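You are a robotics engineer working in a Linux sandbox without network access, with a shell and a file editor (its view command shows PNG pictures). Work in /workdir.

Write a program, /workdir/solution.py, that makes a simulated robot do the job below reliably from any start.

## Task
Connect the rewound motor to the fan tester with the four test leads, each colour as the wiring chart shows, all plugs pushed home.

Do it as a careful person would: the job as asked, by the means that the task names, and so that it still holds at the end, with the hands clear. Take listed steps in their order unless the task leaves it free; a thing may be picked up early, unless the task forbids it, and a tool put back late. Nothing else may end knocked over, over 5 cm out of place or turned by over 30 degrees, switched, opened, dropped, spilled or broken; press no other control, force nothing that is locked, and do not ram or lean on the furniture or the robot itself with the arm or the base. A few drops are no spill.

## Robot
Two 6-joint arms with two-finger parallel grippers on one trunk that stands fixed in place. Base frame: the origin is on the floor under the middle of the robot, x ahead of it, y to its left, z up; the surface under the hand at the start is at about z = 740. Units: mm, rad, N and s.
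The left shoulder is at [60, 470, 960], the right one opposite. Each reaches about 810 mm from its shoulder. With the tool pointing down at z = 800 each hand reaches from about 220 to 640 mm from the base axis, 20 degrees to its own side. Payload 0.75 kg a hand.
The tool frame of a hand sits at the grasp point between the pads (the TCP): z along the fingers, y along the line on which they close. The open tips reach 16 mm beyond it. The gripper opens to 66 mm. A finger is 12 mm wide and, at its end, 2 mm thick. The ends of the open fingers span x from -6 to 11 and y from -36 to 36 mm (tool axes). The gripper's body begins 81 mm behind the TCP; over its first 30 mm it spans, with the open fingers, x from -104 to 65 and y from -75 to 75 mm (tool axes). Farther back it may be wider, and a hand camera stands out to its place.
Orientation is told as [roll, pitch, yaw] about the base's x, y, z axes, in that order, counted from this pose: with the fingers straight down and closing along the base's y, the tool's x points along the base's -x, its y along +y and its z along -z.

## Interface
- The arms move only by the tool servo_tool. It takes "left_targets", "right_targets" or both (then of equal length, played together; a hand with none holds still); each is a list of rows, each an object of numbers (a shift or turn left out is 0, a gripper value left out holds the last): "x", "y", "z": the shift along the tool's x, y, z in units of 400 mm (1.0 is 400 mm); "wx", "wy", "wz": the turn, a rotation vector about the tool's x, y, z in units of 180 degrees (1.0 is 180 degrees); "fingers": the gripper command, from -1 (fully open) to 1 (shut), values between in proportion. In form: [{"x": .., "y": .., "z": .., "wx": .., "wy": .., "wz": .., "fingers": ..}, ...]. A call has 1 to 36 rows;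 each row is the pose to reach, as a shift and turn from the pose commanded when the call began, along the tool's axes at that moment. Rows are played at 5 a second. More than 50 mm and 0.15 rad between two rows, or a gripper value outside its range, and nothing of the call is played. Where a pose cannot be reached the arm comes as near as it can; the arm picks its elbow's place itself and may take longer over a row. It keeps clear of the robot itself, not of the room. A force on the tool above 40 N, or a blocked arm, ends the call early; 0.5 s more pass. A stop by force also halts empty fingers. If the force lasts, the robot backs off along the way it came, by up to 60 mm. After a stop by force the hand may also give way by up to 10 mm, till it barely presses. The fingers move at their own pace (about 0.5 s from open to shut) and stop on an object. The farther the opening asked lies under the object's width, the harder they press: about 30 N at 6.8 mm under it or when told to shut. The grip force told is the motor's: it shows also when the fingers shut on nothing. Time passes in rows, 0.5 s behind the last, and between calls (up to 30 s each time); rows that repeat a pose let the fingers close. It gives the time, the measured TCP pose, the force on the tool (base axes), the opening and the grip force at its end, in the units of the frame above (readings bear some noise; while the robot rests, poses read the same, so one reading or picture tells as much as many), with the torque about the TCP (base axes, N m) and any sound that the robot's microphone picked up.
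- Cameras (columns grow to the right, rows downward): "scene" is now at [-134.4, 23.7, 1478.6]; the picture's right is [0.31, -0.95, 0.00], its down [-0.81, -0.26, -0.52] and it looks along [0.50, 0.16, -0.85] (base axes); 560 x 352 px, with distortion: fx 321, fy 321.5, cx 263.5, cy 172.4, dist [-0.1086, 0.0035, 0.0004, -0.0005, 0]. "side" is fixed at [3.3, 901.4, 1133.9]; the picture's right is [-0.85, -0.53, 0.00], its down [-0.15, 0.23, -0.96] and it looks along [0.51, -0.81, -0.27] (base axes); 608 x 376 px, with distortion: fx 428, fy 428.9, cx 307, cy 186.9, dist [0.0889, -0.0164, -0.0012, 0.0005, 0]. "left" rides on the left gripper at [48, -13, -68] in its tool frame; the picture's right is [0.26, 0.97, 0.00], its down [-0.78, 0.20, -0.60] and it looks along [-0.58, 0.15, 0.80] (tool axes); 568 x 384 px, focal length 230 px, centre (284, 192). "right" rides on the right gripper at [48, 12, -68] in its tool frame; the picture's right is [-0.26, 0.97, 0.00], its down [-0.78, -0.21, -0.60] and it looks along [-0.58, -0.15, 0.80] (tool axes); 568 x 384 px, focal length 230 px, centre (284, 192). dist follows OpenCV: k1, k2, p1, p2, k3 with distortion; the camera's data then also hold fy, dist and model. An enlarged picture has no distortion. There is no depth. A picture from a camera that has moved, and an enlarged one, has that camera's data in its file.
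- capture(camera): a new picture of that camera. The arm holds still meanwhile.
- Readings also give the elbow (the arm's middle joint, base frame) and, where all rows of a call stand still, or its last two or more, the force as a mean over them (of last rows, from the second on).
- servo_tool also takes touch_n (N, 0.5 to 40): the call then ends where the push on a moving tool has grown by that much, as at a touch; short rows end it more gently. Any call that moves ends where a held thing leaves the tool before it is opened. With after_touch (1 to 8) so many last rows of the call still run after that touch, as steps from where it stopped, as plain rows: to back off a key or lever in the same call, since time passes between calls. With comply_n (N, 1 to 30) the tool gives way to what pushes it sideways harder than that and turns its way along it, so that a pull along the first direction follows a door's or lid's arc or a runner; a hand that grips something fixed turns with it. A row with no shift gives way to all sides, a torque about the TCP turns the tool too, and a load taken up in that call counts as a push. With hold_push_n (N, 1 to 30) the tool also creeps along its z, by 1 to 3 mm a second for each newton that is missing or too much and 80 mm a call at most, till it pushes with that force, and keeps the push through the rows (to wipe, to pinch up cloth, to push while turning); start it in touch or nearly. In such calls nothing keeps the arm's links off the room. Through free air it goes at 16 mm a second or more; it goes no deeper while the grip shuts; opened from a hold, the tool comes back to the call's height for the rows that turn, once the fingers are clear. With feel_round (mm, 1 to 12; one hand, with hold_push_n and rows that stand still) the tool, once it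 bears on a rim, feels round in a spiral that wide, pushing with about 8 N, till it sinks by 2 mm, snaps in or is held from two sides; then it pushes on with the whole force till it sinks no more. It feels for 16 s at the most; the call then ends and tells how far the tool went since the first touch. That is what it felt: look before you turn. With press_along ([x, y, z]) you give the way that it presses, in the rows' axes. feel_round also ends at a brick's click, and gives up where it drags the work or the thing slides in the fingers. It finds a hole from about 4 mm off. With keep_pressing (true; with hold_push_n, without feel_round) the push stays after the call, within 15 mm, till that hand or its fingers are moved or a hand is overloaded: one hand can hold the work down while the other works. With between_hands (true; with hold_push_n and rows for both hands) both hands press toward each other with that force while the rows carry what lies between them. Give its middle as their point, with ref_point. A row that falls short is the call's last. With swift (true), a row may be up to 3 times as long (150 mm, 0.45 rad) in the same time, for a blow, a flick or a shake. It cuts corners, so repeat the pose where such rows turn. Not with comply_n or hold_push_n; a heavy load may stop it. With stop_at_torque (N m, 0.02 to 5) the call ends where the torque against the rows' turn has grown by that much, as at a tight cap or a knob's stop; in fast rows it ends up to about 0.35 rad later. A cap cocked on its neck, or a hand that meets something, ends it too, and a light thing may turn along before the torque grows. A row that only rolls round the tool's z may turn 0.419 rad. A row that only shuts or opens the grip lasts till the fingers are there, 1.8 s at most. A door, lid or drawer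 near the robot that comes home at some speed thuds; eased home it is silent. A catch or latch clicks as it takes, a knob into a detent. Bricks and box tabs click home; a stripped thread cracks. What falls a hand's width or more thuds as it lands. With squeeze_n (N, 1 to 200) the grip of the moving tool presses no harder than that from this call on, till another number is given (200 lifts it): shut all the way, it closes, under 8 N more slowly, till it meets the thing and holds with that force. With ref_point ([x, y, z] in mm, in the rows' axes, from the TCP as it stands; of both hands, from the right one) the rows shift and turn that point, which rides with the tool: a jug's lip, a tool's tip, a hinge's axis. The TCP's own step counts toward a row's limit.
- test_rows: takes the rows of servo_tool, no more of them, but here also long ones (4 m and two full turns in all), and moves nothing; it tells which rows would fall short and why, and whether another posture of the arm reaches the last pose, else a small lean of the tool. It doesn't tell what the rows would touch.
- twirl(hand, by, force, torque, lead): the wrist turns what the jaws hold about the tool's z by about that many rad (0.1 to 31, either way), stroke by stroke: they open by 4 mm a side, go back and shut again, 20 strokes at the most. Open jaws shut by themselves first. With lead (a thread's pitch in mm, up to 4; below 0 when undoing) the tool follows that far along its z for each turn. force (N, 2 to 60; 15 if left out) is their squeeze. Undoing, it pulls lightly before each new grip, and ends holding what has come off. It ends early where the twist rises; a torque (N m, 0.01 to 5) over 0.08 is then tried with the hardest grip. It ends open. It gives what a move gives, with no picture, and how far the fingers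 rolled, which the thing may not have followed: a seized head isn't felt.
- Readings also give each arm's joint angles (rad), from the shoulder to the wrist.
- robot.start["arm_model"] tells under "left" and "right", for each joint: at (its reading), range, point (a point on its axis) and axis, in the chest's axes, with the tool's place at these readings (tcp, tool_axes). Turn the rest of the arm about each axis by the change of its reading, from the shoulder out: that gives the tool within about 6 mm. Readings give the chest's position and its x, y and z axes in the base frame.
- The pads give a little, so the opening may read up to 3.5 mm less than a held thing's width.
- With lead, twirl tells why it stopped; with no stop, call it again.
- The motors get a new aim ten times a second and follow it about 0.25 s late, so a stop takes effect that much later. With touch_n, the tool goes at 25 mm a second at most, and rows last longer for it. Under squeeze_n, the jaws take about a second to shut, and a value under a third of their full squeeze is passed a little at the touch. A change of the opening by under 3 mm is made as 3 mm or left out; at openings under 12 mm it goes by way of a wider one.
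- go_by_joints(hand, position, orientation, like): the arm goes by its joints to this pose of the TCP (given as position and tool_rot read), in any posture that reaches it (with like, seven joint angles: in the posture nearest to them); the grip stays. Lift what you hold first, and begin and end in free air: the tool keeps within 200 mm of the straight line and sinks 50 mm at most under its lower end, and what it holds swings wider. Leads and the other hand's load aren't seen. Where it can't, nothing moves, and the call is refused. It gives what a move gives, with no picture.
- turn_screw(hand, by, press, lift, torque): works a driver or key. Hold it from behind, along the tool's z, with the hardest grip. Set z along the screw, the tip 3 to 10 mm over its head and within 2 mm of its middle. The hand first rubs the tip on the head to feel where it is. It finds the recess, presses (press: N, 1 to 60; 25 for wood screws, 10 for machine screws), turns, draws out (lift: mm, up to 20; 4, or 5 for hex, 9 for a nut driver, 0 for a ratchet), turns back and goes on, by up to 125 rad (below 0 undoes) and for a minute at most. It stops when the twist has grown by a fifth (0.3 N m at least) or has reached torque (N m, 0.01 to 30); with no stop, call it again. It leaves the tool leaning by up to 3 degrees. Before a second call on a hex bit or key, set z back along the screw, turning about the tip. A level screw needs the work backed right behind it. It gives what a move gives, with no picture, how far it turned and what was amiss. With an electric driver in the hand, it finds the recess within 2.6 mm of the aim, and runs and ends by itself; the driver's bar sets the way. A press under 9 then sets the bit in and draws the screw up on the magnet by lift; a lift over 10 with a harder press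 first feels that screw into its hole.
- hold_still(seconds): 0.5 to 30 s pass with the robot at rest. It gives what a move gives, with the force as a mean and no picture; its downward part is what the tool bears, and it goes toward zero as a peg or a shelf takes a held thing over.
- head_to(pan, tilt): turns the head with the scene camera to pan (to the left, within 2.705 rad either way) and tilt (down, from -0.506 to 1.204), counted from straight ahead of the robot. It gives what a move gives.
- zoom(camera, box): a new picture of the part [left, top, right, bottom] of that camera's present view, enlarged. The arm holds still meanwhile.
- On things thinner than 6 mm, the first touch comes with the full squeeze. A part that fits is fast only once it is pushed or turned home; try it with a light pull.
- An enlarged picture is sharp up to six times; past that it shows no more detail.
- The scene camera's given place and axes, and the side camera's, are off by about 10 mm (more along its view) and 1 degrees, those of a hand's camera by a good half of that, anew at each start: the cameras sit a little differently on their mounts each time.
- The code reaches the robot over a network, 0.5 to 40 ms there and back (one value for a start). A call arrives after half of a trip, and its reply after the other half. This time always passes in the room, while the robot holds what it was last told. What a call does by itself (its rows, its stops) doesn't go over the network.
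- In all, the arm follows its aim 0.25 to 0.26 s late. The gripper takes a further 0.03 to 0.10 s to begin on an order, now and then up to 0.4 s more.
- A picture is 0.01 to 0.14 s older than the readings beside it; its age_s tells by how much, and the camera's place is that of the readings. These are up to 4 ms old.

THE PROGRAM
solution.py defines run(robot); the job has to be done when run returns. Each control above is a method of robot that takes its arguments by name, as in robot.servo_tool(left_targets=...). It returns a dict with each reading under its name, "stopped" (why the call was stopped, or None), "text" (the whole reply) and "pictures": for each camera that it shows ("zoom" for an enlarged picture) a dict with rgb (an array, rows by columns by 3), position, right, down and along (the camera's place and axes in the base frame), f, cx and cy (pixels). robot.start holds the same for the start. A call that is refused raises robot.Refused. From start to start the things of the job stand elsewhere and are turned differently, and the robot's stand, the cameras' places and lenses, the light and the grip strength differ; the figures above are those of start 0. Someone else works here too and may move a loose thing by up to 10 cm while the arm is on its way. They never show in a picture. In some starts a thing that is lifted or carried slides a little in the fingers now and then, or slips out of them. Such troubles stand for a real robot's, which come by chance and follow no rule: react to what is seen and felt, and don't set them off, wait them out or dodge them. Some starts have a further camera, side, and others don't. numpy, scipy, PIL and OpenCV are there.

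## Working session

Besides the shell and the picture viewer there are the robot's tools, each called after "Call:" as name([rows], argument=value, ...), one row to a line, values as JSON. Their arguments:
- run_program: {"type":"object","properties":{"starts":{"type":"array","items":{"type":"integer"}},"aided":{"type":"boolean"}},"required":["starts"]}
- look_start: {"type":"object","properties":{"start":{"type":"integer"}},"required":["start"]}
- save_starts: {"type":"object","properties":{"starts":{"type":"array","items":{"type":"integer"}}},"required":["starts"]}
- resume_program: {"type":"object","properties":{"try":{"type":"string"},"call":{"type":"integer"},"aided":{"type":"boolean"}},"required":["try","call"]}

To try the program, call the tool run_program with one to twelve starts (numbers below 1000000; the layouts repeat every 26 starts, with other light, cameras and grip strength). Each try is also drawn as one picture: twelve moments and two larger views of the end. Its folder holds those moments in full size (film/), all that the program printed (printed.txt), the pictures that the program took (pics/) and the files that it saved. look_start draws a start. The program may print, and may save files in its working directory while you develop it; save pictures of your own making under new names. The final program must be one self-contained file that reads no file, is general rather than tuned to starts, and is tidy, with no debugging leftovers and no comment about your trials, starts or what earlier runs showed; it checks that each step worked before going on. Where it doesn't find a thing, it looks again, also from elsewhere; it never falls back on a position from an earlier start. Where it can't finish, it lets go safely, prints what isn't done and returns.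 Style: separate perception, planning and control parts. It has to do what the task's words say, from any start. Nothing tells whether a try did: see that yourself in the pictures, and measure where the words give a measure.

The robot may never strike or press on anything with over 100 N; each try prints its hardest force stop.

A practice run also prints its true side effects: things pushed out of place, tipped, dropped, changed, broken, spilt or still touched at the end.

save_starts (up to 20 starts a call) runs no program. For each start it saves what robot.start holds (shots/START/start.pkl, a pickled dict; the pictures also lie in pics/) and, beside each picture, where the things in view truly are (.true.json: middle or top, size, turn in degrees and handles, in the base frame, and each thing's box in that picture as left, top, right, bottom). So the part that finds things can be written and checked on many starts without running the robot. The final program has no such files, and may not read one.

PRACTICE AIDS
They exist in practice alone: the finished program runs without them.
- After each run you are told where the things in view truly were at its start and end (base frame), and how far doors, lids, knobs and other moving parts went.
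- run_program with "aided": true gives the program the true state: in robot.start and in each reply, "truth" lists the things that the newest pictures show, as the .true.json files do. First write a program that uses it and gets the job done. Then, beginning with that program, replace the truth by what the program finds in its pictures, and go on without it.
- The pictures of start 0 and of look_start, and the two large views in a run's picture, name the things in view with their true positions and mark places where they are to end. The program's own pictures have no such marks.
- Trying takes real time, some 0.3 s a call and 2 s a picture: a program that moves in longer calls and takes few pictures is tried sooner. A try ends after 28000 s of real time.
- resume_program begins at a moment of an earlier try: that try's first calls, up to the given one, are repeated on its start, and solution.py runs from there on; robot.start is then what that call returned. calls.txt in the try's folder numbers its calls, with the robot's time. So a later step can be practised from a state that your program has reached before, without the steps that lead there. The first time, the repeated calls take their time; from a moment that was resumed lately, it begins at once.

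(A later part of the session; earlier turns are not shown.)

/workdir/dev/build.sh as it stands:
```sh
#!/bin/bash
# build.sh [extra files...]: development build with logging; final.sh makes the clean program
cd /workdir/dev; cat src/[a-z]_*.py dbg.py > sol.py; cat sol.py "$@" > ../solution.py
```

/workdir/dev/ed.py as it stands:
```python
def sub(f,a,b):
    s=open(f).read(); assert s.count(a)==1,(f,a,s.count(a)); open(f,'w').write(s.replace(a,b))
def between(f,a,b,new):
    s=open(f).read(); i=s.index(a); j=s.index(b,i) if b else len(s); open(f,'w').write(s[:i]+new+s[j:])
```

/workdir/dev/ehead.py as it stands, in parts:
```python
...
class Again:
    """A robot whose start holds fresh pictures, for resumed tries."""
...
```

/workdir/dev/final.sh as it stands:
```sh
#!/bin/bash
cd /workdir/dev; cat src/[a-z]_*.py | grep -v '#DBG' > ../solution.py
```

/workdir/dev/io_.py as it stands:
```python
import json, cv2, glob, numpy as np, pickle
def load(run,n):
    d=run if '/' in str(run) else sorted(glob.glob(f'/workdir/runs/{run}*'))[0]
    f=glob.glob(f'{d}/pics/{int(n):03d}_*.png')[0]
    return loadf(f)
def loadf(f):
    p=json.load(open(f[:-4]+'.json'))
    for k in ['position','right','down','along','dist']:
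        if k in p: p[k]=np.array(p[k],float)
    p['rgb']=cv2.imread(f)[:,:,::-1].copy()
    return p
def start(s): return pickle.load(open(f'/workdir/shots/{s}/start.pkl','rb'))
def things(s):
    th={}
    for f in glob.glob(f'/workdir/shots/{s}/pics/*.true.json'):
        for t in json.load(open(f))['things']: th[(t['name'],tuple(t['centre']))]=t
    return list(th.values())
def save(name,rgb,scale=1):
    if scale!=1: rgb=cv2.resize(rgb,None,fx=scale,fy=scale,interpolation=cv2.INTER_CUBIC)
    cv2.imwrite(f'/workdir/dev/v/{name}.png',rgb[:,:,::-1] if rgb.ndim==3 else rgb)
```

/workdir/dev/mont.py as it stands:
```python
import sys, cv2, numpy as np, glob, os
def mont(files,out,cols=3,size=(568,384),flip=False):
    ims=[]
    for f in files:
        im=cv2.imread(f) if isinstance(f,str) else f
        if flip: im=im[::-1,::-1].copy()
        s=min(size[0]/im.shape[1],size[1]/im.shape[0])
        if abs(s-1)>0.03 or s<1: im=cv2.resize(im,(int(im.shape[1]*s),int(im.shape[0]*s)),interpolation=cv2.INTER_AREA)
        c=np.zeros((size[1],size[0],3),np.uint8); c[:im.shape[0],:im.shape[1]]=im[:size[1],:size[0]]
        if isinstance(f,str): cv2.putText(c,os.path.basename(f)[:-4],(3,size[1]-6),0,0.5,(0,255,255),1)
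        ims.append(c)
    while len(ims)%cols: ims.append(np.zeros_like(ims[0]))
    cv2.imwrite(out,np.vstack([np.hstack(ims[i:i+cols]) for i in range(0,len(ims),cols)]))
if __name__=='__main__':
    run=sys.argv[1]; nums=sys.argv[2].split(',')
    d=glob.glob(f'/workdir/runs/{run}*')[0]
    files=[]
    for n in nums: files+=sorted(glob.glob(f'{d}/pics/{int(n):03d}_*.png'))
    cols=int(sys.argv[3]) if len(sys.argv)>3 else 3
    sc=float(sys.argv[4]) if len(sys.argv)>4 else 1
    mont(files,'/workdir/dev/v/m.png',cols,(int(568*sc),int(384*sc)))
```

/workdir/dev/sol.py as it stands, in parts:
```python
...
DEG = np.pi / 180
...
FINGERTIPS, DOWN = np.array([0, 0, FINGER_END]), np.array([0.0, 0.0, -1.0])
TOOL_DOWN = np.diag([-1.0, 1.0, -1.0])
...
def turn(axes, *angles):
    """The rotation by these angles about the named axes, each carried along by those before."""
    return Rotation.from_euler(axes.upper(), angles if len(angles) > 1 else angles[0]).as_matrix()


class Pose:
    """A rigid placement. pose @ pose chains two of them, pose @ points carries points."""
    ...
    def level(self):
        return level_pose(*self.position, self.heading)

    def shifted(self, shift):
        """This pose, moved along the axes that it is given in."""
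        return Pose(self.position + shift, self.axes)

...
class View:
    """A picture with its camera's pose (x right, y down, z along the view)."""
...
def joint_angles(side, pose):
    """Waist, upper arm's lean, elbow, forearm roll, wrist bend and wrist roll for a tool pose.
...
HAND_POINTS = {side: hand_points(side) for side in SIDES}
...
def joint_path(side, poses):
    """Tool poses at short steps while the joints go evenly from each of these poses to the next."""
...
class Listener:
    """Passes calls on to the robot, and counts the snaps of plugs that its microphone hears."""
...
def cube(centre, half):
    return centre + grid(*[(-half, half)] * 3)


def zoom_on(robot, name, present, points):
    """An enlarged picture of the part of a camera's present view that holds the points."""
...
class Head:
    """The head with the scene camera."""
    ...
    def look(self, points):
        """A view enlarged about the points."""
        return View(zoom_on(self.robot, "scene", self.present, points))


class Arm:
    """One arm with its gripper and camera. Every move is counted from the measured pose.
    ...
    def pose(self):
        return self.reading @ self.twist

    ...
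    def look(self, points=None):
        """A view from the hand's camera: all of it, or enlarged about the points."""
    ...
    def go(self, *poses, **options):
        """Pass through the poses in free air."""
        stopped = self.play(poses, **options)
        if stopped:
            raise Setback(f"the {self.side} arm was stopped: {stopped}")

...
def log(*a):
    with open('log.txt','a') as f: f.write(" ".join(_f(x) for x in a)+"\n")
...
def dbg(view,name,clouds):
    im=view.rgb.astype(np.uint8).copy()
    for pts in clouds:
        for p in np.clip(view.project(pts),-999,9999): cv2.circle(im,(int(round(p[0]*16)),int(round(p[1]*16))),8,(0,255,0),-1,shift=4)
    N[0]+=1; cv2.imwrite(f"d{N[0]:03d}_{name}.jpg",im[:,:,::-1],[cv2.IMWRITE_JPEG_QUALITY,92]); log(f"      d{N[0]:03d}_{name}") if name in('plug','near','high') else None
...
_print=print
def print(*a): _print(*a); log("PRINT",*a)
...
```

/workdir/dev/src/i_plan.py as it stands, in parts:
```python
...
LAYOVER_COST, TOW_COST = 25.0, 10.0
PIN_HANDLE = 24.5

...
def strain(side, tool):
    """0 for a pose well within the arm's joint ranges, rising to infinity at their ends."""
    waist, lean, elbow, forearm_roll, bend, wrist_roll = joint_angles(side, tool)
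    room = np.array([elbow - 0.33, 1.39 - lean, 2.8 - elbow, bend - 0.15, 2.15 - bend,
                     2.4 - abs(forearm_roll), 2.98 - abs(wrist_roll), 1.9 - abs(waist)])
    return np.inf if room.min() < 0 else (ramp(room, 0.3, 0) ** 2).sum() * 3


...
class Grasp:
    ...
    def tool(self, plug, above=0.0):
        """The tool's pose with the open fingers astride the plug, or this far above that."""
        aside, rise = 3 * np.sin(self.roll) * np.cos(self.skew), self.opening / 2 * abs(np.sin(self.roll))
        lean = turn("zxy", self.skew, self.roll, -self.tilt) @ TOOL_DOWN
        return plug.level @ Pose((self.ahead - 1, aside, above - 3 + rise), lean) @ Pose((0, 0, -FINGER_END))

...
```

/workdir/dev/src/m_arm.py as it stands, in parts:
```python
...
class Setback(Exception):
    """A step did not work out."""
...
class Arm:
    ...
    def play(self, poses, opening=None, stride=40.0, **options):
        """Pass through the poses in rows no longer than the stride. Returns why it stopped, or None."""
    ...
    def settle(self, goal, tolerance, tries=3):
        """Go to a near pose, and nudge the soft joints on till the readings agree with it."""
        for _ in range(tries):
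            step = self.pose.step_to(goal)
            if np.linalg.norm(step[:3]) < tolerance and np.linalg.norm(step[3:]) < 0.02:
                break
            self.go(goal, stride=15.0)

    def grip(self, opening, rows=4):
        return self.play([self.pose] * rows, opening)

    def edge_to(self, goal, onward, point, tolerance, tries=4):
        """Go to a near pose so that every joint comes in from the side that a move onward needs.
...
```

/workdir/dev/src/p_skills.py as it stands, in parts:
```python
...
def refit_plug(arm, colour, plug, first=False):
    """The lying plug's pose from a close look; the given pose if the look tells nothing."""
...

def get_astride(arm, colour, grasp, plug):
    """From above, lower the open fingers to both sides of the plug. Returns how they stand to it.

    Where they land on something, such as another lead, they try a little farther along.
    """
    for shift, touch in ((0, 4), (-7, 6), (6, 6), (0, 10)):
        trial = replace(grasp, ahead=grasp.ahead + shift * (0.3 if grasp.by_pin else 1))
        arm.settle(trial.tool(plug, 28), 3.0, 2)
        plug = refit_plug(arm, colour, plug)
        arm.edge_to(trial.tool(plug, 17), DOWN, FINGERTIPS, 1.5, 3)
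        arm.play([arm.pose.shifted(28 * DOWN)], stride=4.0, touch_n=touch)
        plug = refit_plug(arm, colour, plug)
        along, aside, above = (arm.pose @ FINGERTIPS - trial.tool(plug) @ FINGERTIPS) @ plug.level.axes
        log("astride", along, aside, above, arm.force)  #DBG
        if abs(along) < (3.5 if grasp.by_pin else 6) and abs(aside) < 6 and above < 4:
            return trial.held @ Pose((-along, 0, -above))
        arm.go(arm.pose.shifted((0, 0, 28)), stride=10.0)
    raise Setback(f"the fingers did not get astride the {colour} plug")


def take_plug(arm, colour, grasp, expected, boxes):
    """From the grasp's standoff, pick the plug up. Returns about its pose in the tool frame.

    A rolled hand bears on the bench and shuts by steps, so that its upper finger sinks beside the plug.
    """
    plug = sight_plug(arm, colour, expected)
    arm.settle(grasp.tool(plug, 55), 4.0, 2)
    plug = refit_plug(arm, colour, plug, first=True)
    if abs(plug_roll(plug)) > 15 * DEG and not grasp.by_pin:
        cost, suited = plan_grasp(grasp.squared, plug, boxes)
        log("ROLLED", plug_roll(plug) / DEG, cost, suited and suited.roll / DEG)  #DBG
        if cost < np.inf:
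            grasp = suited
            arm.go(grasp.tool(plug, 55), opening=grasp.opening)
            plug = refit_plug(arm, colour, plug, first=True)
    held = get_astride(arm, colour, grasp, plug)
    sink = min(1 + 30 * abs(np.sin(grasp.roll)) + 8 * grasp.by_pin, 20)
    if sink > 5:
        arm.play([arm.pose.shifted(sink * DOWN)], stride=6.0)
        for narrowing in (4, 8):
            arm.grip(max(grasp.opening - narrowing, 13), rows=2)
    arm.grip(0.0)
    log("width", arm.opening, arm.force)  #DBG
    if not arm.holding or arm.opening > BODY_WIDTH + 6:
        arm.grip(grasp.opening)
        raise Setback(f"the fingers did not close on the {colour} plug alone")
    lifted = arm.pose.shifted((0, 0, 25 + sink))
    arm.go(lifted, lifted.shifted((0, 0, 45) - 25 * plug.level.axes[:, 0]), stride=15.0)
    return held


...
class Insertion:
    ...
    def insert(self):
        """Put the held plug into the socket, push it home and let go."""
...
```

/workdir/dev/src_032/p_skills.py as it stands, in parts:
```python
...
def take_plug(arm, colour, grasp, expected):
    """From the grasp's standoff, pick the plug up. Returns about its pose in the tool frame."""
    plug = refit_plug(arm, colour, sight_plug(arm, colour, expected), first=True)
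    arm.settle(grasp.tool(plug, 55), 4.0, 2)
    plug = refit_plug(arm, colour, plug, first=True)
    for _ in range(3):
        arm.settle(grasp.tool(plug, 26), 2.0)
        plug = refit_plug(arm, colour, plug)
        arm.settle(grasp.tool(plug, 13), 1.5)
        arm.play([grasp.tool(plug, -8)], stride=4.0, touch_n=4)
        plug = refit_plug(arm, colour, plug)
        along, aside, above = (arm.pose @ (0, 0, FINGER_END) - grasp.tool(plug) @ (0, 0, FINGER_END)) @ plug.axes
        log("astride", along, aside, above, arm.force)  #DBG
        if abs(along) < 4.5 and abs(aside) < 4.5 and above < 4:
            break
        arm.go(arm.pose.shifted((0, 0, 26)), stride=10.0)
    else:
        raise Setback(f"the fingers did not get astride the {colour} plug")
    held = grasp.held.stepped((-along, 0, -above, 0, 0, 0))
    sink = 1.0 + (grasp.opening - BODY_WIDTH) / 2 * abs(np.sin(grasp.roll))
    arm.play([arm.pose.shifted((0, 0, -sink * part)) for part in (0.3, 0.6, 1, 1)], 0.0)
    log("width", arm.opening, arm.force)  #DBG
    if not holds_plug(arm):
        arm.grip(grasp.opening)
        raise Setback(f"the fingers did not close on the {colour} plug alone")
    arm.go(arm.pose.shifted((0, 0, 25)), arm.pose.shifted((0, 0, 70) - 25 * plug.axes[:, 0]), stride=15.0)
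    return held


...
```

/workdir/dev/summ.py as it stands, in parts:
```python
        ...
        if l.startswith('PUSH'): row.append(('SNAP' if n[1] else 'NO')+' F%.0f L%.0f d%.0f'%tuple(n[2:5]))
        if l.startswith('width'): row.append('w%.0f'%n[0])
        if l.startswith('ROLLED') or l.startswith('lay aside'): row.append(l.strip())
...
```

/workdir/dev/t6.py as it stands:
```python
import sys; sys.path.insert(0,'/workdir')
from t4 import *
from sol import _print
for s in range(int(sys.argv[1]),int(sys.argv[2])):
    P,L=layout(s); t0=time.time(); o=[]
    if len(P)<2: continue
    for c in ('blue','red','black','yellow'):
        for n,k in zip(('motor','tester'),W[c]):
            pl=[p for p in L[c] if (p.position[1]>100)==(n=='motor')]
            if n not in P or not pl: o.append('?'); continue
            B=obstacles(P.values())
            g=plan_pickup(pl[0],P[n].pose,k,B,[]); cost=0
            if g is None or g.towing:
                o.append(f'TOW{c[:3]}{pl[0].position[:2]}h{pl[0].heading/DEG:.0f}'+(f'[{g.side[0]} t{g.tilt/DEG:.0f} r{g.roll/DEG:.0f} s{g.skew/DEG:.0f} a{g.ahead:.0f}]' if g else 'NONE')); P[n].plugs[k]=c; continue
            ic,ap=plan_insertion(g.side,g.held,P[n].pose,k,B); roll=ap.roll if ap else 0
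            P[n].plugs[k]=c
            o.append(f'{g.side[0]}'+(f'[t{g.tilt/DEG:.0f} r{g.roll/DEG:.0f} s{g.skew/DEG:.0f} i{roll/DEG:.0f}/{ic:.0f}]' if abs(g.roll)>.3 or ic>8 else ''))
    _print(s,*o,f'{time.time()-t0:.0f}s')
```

```bash
cd /workdir/dev; sed -n 12,100p ../runs/040_start3/log.txt | grep "edge\|^   *d0\|astride" | tr '\n' ' ' | sed 's/  */ /g' | fold -w 220; python3 -c "
from mont import *
fs=sorted(glob.glob('/workdir/runs/040_start3/d0[012]*_*.jpg'))
mont([fs[i] for i in (1,3,5,7,11,12,13,15,19)],'v/m.png',3,(480,325))"
```

```text
 d001_plug d002_plug d003_plug edge [ 2.2 -3.1 21.3] [-0.5 -1. -0.1] edge [-0.4 -0. 1.4] [ 0.2 -0. 0.1] d004_plug astride -0.51 0.55 18.88 [-8.5 10.9 0.4] d005_plug edge [ 1.9 -3.4 20. ] [-0.2 -1.2 0.1] edge [-0.2 -0.9 2
. ] [-0.4 -0.1 0. ] d006_plug astride 0.32 -0.37 13.00 [-1.9 2.1 -1. ] d007_plug edge [-9. -8.7 28. ] [ 0.7 -1.5 1.1] edge [-10.6 -2.5 8.6] [ 1. -0.2 1.1] edge [-10.8 -0.2 7.5] [1.5 0.2 1.1] d008_plug astride 3.74 -10.77
 25.26 [-9.5 12.7 9.8] d009_plug edge [-0.7 -4.6 19.4] [-0.3 -1.3 0.1] edge [ 1.3 -3.2 8. ] [-0.3 -0.8 0.1] edge [ 1.2 -0.6 5.3] [-0.2 -0.2 -0. ] d010_plug astride 1.33 3.44 26.35 [ 6.2 -6.2 -0.4] TROUBLE the fingers did
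 not get astride the black plug call 60 PRINT Setback: the fingers did not get astride the black plug. d011_plug d012_plug d013_plug edge [-4.3 -7.2 -5.5] [-0.5 1. -0.1] edge [-0.5 -0.2 0.2] [-0. 0.3 0. ] d014_plug astri
de -0.32 -0.35 12.18 [-0.9 -1.1 2.1] d015_plug edge [ 2.4 -0.3 13.1] [ 1. -0.6 0.6] edge [-0.3 0.7 0.1] [-0.2 -0.3 -0. ] d016_plug astride 0.13 2.50 13.63 [2.5 2.3 1.3] d017_plug edge [-0. -4.9 5. ] [ 0.4 -0.4 0.2] edge 
[-0.8 -0.7 -1.6] [-0.3 0.4 0.3] d018_plug astride -0.89 2.42 10.62 [-0.1 -0.1 1.4] d019_plug edge [ 0.9 -2. 10. ] [ 0.7 -0.2 0.5] edge [-0.2 -0.2 1. ] [ 0.2 0.3 -0.1] d020_plug astride 1.12 3.55 12.72 [ 3.8 4.8 -0.6] TRO
UBLE the fingers did not get astride the black plug call 103 PRINT Setback: the fingers did not get astride the black plug. 
```

View /workdir/dev/v/m.png

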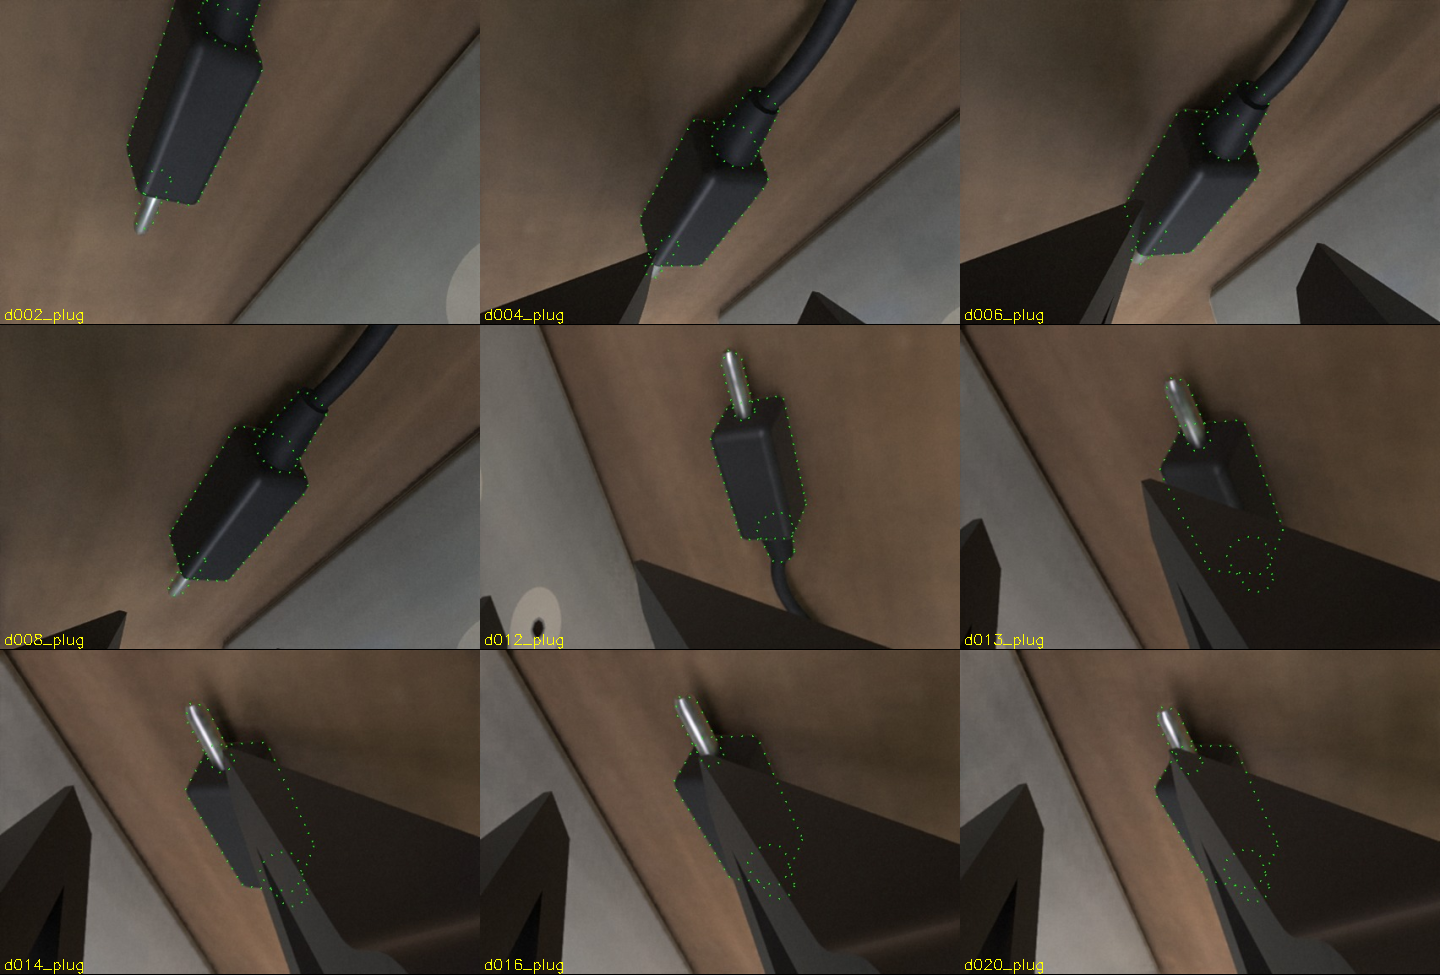

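```bash
cd /workdir/dev; python3 - <<'EOF'
import re
for r in ('040_start0','040_start3'):
    row=[]
    for l in open(f'/workdir/runs/{r}/log.txt'):
        n=[float(x) for x in re.findall(r'-?\d+\.?\d*',l)]
        if l.startswith('CHOICE'): print(*row); row=[l[7:55].strip()]
        if l.startswith('refit') and len(row)<6: row.append('(z%.0f %.1f %.1f)'%(n[2],n[4],n[5]))
        if l.startswith('twist'): row.append('tw %.0f %.0f %.0f'%tuple(n[3:]))
    print(*row)
EOF
```

```text
yellow motor 0.00 (left 20.00 0.00 0.00 0.00 Fal (z745 0.3 -0.2) (z746 2.3 -0.5) (z746 1.5 -1.8) (z747 1.8 -2.4) tw 1 -0 2
yellow tester 0.00 (left 30.00 20.00 15.00 0.00 (z743 -0.8 -0.7) (z744 -0.9 -1.0) (z744 -0.8 -1.2) (z745 -1.3 -1.6) tw 0 -1 3
blue motor 0.00 (left 20.00 -20.00 -15.00 0.00 F (z745 -0.8 -1.2) (z746 -0.2 -0.7) (z747 0.0 -1.3) (z747 0.0 -1.5) tw 1 -0 2
blue tester 0.00 (right 15.00 0.00 180.00 0 True (z742 -3.5 0.1) (z743 -1.1 -0.0) (z744 -0.5 -0.1) (z745 -0.4 0.1)
blue tester 0.00 (left 25.00 10.00 0.00 0.00 Fal (z745 -18.0 -0.2) (z746 -17.6 -1.0) (z746 -17.7 -0.5) (z747 -18.1 -0.6) (z748 -18.5 -0.6) tw 1 -0 2
red tester 0.00 (right 25.00 0.00 0.00 0.00 Fals (z746 -0.2 -0.3) (z742 -4.0 -0.6) (z744 -5.1 -1.3) (z742 -3.1 -2.8) (z743 -3.2 -3.8) tw -2 1 0
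red motor 0.00 (left 20.00 0.00 0.00 0.00 False) (z745 2.4 -0.2) (z746 2.3 -0.5) (z747 4.1 -0.9) (z748 1.3 -1.6) tw 1 -0 2
black tester 0.00 (left 30.00 0.00 0.00 0.00 Fal (z744 -1.4 0.0) (z745 -2.2 0.0) (z743 -4.3 -5.4) (z745 -4.6 -2.5) tw 0 -0 2
black motor 0.00 (left 20.00 5.00 0.00 0.00 Fals (z744 4.1 -0.3) (z746 5.7 -0.3) (z747 6.1 -0.3) (z743 3.8 -2.2) (z744 3.0 -2.9) tw 0 -0 1

black tester 0.00 (left 35.00 20.00 15.00 0.00 F (z756 -0.8 -3.4) (z754 0.8 -3.0) (z753 -0.2 -5.7) (z754 -1.7 -6.0) (z755 -2.1 -6.3)
black tester 0.00 (right 15.00 -35.00 165.00 24. (z748 0.8 -0.0) (z745 2.2 -0.9) (z746 2.4 -1.4) (z747 3.4 -0.8) (z746 1.1 -0.6)
black tester 0.00 (right 35.00 15.00 30.00 0 Tru (z756 0.8 -2.1) (z752 1.8 -2.6) (z752 2.6 -4.3) (z753 2.2 -4.4)
blue tester 0.00 (right 35.00 10.00 15.00 0.00 F (z754 0.1 -1.9) (z753 2.5 -1.2) (z752 0.4 -2.6) (z753 1.6 -3.5) tw -0 2 4
blue motor 0.00 (left 15.00 -20.00 -15.00 0.00 F (z741 -0.1 1.5) (z741 0.7 1.2) (z742 1.3 1.0) (z743 1.3 1.8) tw -4 -3 4
black tester 0.00 (left 35.00 0.00 0.00 0.00 Fal (z742 4.0 -0.2) (z743 5.2 -1.7) (z744 6.7 -1.8) (z744 6.7 -1.5) tw -3 -1 5
black motor 0.00 (left 20.00 0.00 0.00 0.00 Fals (z734 6.5 -0.1) (z738 -0.3 -0.7) (z738 3.1 -1.7) (z740 4.7 -0.8) tw -4 -2 5
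red tester 0.00 (right 25.00 0.00 0.00 0.00 Fals (z750 3.3 -1.2) (z748 2.3 -4.8) (z745 -0.8 -10.1) (z749 1.1 -1.5) tw -1 2 4
red motor 0.00 (left 20.00 0.00 0.00 0.00 False) (z734 6.8 -0.3) (z739 -0.8 -0.8) (z740 3.6 -1.9) (z741 4.6 -1.3) tw -4 -2 5
yellow motor 0.00 (left 20.00 0.00 0.00 0.00 Fal (z737 5.3 -0.2) (z738 1.4 -0.7) (z740 3.2 -1.4) (z741 4.6 -0.9) tw -4 -2 5
yellow tester 0.00 (right 30.00 0.00 0.00 0.00 F (z750 4.0 -0.2) (z749 3.9 -0.0) (z750 5.7 0.2) (z750 6.7 0.3) tw -1 2 4
```

```bash
cd /workdir/dev; sed -n 19,62p ../runs/040_start3/calls.txt | awk '{printf "%s:%s ",$1,substr($4,1,2)}'; ls ../shots/3/pics/*.png; cat > e13.py <<'EOF'
def run(robot):
    r=Again(robot); a=Arm(Listener(r),'left'); h=Head(a.robot); h.present=View(robot.capture(camera='scene')['pictures']['scene'])
    _print(a.pose.position,Rotation.from_matrix(a.pose.axes@TOOL_DOWN).as_euler('xyz')/DEG,a.force,joint_angles('left',a.pose))
    v=h.look(cube(a.pose@(0,0,-80),120)); dbg(v,'a',[a.pose@p for p in HAND_POINTS['left']]); dbg(v,'b',[])
    try:
        s=View(robot.capture(camera='side')['pictures']['side']); v=View(zoom_on(robot,'side',s,cube(a.pose@(0,0,-80),120))); dbg(v,'c',[])
    except Exception as e: _print(e)
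    v=View(robot.capture(camera='left')['pictures']['left']); dbg(v,'d',[])
    b=Arm(Listener(r),'right'); b.go(*joint_path('right',[b.pose,Pose((470,-330,900),turn('zy',80*DEG,-70*DEG)@TOOL_DOWN)]))
    v=b.look(); dbg(v,'e',[])
    v=b.look(cube(a.pose@(0,0,-80),110)); dbg(v,'f',[])
EOF
./build.sh ehead.py e13.py
```

```text
19:zo 20:se 21:se 22:zo 23:zo 24:se 25:se 26:zo 27:se 28:se 29:zo 30:se 31:se 32:se 33:zo 34:se 35:se 36:se 37:zo 38:se 39:se 40:se 41:zo 42:se 43:se 44:se 45:zo 46:se 47:se 48:se 49:se 50:zo 51:se 52:se 53:se 54:zo 55:se 56:se 57:se 58:se 59:zo 60:se 61:se 62:se ../shots/3/pics/000_left.png
../shots/3/pics/000_right.png
../shots/3/pics/000_scene.png
../shots/3/pics/000_side.png
```

Call:
resume_program(try="040_start3", call=41)

```text
start 3: the program ran to its end; ended at 68 s after 12 calls; force stops 0; side effects: none; picture: runs/041_start3/film.png
truly, at the start (base frame, mm): yellow test lead middle [371.0, 111.0, 743.0]; yellow test plug middle [388.0, 383.0, 746.0], turned -9.0 degrees; yellow test plug middle [345.0, -158.0, 746.0], turned -178.0 degrees; black test lead middle [468.0, 157.0, 743.0]; black test plug middle [428.0, 415.0, 746.0], turned 126.0 degrees; black test plug middle [509.0, -99.0, 746.0], turned -35.0 degrees; red test lead middle [382.0, 8.0, 743.0]; red test plug middle [356.0, 277.0, 746.0], turned -100.0 degrees; red test plug middle [415.0, -260.0, 746.0], turned -32.0 degrees; blue test lead middle [476.0, 91.0, 743.0]; blue test plug middle [503.0, 350.0, 746.0], turned -77.0 degrees; blue test plug middle [456.0, -167.0, 746.0], turned -121.0 degrees; rewound motor middle [596.0, 171.0, 805.0], turned -83.0 degrees; fan tester middle [624.0, -74.0, 815.0], turned -98.0 degrees
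truly, at the end (base frame, mm): yellow test lead middle [371.0, 111.0, 743.0]; yellow test plug middle [345.0, -158.0, 746.0], turned -178.0 degrees; black test lead middle [468.0, 157.0, 743.0]; black test plug middle [509.0, -99.0, 746.0], turned -35.0 degrees; red test lead middle [382.0, 8.0, 743.0]; red test plug middle [356.0, 277.0, 746.0], turned -100.0 degrees; red test plug middle [415.0, -260.0, 746.0], turned -32.0 degrees; blue test lead middle [476.0, 91.0, 743.0]; blue test plug middle [503.0, 350.0, 746.0], turned -77.0 degrees; blue test plug middle [456.0, -167.0, 746.0], turned -121.0 degrees; fan tester middle [624.0, -74.0, 815.0], turned -98.0 degrees; cabin fan rotor middle [387.0, -424.0, 754.0], turned -50.0 degrees; cabin fan rear guard middle [570.0, -510.0, 762.0], turned -78.0 degrees; rewound motor middle [596.0, 171.0, 805.0], turned -83.0 degrees; knurled thumb screw middle [388.0, -572.0, 757.0], turned -90.0 degrees; knurled thumb screw middle [342.0, -572.0, 757.0], turned -90.0 degrees
[506.4 -85.2 781.6] [ 24.  -32.1 -89.1] [-6.2  7.2 -0.7] [-0.9  1.4  0.5  0.1  0.6  0.5]
```

```bash
cd /workdir/dev; python3 -c "
from mont import *
mont(sorted(glob.glob('/workdir/runs/041_start3/d0*.jpg')),'v/m.png',3,(560,370))"
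```

```text
(no output)
```

View /workdir/dev/v/m.png

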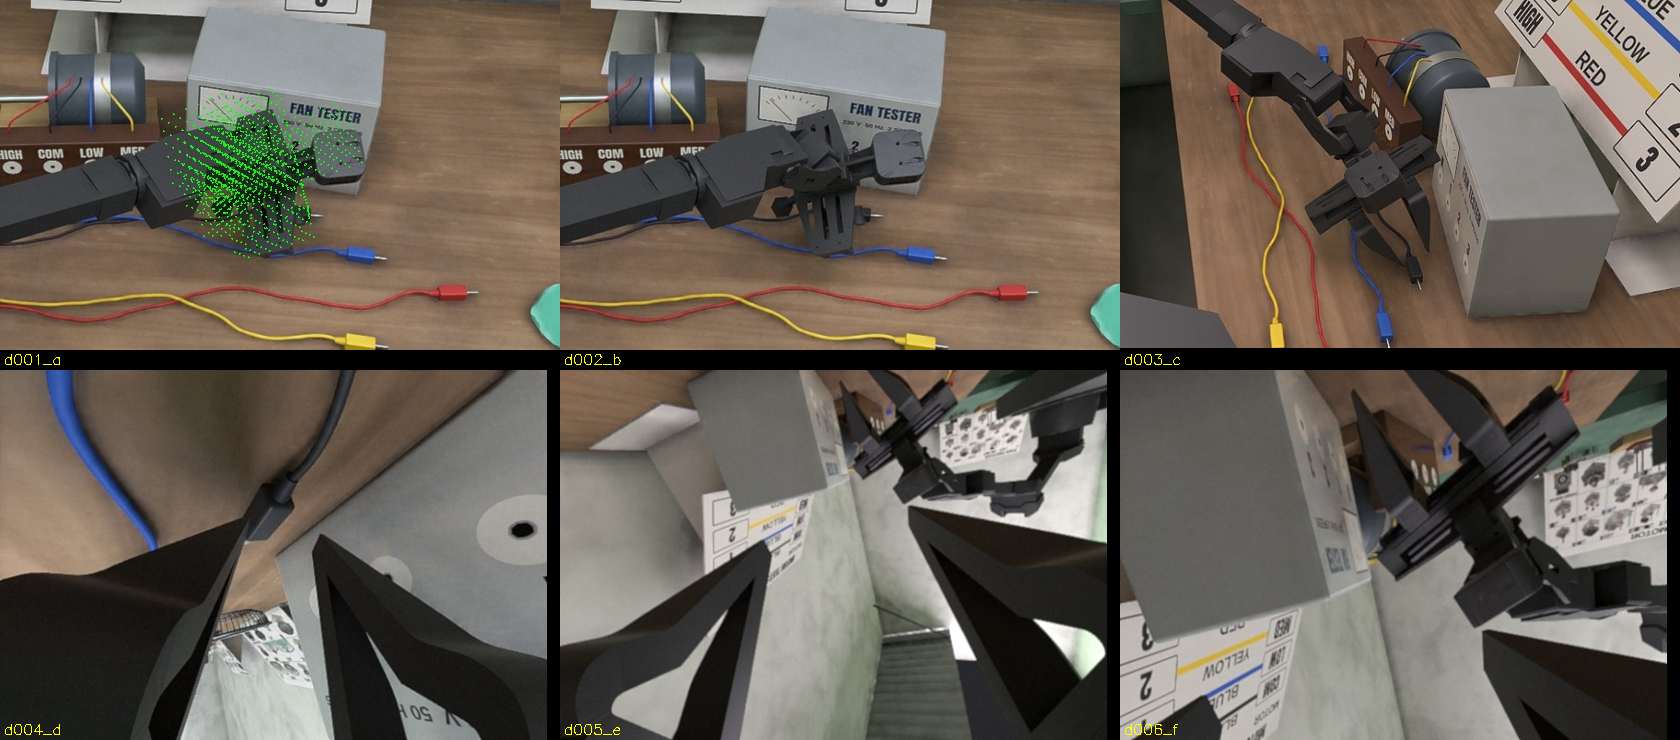

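```bash
cd /workdir/dev; python3 - <<'EOF'
from io_ import *
s=start(3); m=s['arm_model']['left']
for j in (m['joints'] if 'joints' in m else []): print({k:np.round(v,3).tolist() if not isinstance(v,str) else v for k,v in j.items()})
print(m.keys())
import sol
from sol import *
from sol import _print
p=Pose(s['left_position'],Rotation.from_euler('xyz',s['left_tool_rot']).as_matrix()@TOOL_DOWN); np.set_printoptions(precision=3); _print(joint_angles('left',p),s['left_joint angles'])
EOF
```

```text
dict_keys(['at', 'range', 'point', 'axis', 'slides', 'tcp', 'tool_axes'])
[-0.719  0.363  1.215 -0.001  1.581 -0.717] [0.719, 0.168, 0.0, 1.412, 0.0, 1.58, 0.716]
```

```bash
cd /workdir/dev; python3 - <<'EOF'
from io_ import *
s=start(3); m=s['arm_model']['left']; print(np.round(m['range'],3).tolist()); print(np.round(m['at'],3).tolist()); print(np.round(m['axis'],2).tolist())
EOF
cat > /tmp/e7.py <<'EOF'
import sys; sys.path.insert(0,'/workdir/dev')
from ed import *
S='src/p_skills.py'
between(S,'def get_astride','def take_plug','''def get_astride(arm, colour, grasp, plug):
    """From above, lower the open fingers to both sides of the plug. Returns how they stand to it.

    They end bearing lightly on the bench, so that a rolled hand sinks as they shut. Where they land
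    on something, such as another lead, they try a little farther along.
    """
    for shift in (0, 3, -2) if grasp.by_pin else (0, -7, 6):
        trial = replace(grasp, ahead=grasp.ahead + shift)
        arm.settle(trial.tool(plug, 28), 3.0, 2)
        plug = refit_plug(arm, colour, plug)
        arm.edge_to(trial.tool(plug, 17), DOWN, FINGERTIPS, 1.5, 3)
        arm.play([trial.tool(plug, -5 - 16 * abs(np.sin(grasp.roll)))], stride=4.0)
        plug = refit_plug(arm, colour, plug)
        along, aside, above = (arm.pose @ FINGERTIPS - trial.tool(plug) @ FINGERTIPS) @ plug.level.axes
        log("astride", along, aside, above, arm.force)  #DBG
        if abs(along) < (3.5 if grasp.by_pin else 6) and abs(aside) < 6 and above < 4:
            return trial.held @ Pose((-along, 0, -above))
        arm.go(arm.pose.shifted((0, 0, 36)), stride=10.0)
    raise Setback(f"the fingers did not get astride the {colour} plug")


''')
sub(S,'''    """From the grasp's standoff, pick the plug up. Returns about its pose in the tool frame.

    A rolled hand bears on the bench and shuts by steps, so that its upper finger sinks beside the plug.
    """''','''    """From the grasp's standoff, pick the plug up. Returns about its pose in the tool frame."""''')
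between(S,'    sink = min(','    log("width"','''    arm.grip(0.0, squeeze_n=10)
    log("soft width", arm.opening, arm.force)  #DBG
    arm.grip(0.0, squeeze_n=200)
''')
sub(S,'(0, 0, 25 + sink)','(0, 0, 32)')
sub('src/m_arm.py','''    def grip(self, opening, rows=4):
        return self.play([self.pose] * rows, opening)''','''    def grip(self, opening, **options):
        return self.play([self.pose] * 4, opening, **options)''')
sub('src/i_plan.py','PIN_HANDLE = 24.5','PIN_HANDLE = 28.0')
EOF
python3 /tmp/e7.py
```

```text
[[-3.054, 3.054], [-1.815, 1.222], [0.0, 0.0], [0.035, 3.107], [-3.054, 3.054], [-1.833, 2.199], [-3.054, 3.054]]
[0.719, 0.167, 0.0, 1.412, 0.001, 1.58, 0.716]
[[0.0, 0.0, -1.0], [0.66, 0.75, 0.0], [0.0, 0.0, 0.0], [0.66, 0.75, 0.0], [-0.75, 0.66, 0.01], [0.66, 0.75, -0.0], [0.01, -0.01, 1.0]]
```

```bash
cd /workdir/dev; sed -i 's/1.39 - lean/1.36 - lean/' src/h_kin.py src/i_plan.py; ./build.sh; sed -i "s/if l.startswith('width')/if l.startswith('soft width'): row.append('sw%.0f'%n[0])\n        if l.startswith('width')/" summ.py; (python3 t6.py 0 10 > /tmp/a.txt & python3 t6.py 10 20 > /tmp/b.txt; wait); cat /tmp/a.txt /tmp/b.txt
```

```text
0 l[t15 r-20 s-15 i0/3] TOWblu[ 471. -114.]h-90[r t15 r0 s180 a0] l r[t25 r0 s0 i25/10] l l l TOWyel[505. -28.]h-85[r t15 r-40 s165 a28] 6s
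1 l r l r l l l[t15 r0 s0 i-25/14] r 6s
2 l r[t35 r20 s30 i10/3] l r l l l r 6s
3 l[t20 r-20 s-30 i0/2] r l r l r[t35 r20 s30 i20/15] l r 6s
5 l r[t30 r20 s15 i0/2] l r l r l r 5s
7 l r l r l[t20 r20 s15 i5/2] r l r[t25 r-20 s-15 i0/2] 6s
8 l TOWblu[ 337. -197.]h-106[r t0 r0 s0 a0] l r[t25 r20 s15 i5/2] l TOWbla[ 279. -207.]h-95[r t15 r-5 s0 a0] l r 7s
9 l TOWblu[ 476. -330.]h-78[r t15 r0 s180 a0] l r l r l[t15 r20 s15 i-5/3] r[t25 r-20 s-15 i0/2] 7s
10 l TOWblu[ 539. -209.]h-76[r t35 r0 s180 a0] l r l TOWbla[ 310. -202.]h-95[r t15 r0 s0 a0] l r 6s
11 l[t20 r-20 s-15 i5/2] r[t30 r10 s0 i10/8] l r l l[t30 r20 s0 i-10/2] l r 6s
12 l[t20 r-20 s-15 i-10/4] TOWblu[ 471. -241.]h-85[r t35 r0 s180 a0] l r l r l[t15 r5 s0 i-25/15] r 6s
13 l[t15 r-20 s-15 i0/3] r[t35 r20 s30 i10/3] l r l TOWbla[ 405. -239.]h-104[r t15 r0 s180 a0] l r 7s
14 l r l r l r l r 6s
15 l r[t35 r20 s30 i10/3] l r l l l r 6s
16 l r l[t20 r-20 s-30 i5/2] r l TOWbla[ 479. -192.]h-71[r t15 r-5 s180 a0] l r 7s
18 l[t20 r-20 s-15 i0/2] r[t25 r20 s30 i0/3] l r l r l r 6s
19 l TOWblu[ 461. -155.]h-90[r t15 r0 s180 a0] l r l l[t25 r20 s0 i-10/2] l[t20 r0 s0 i-25/10] l[t30 r0 s0 i-15/16] 6s
```

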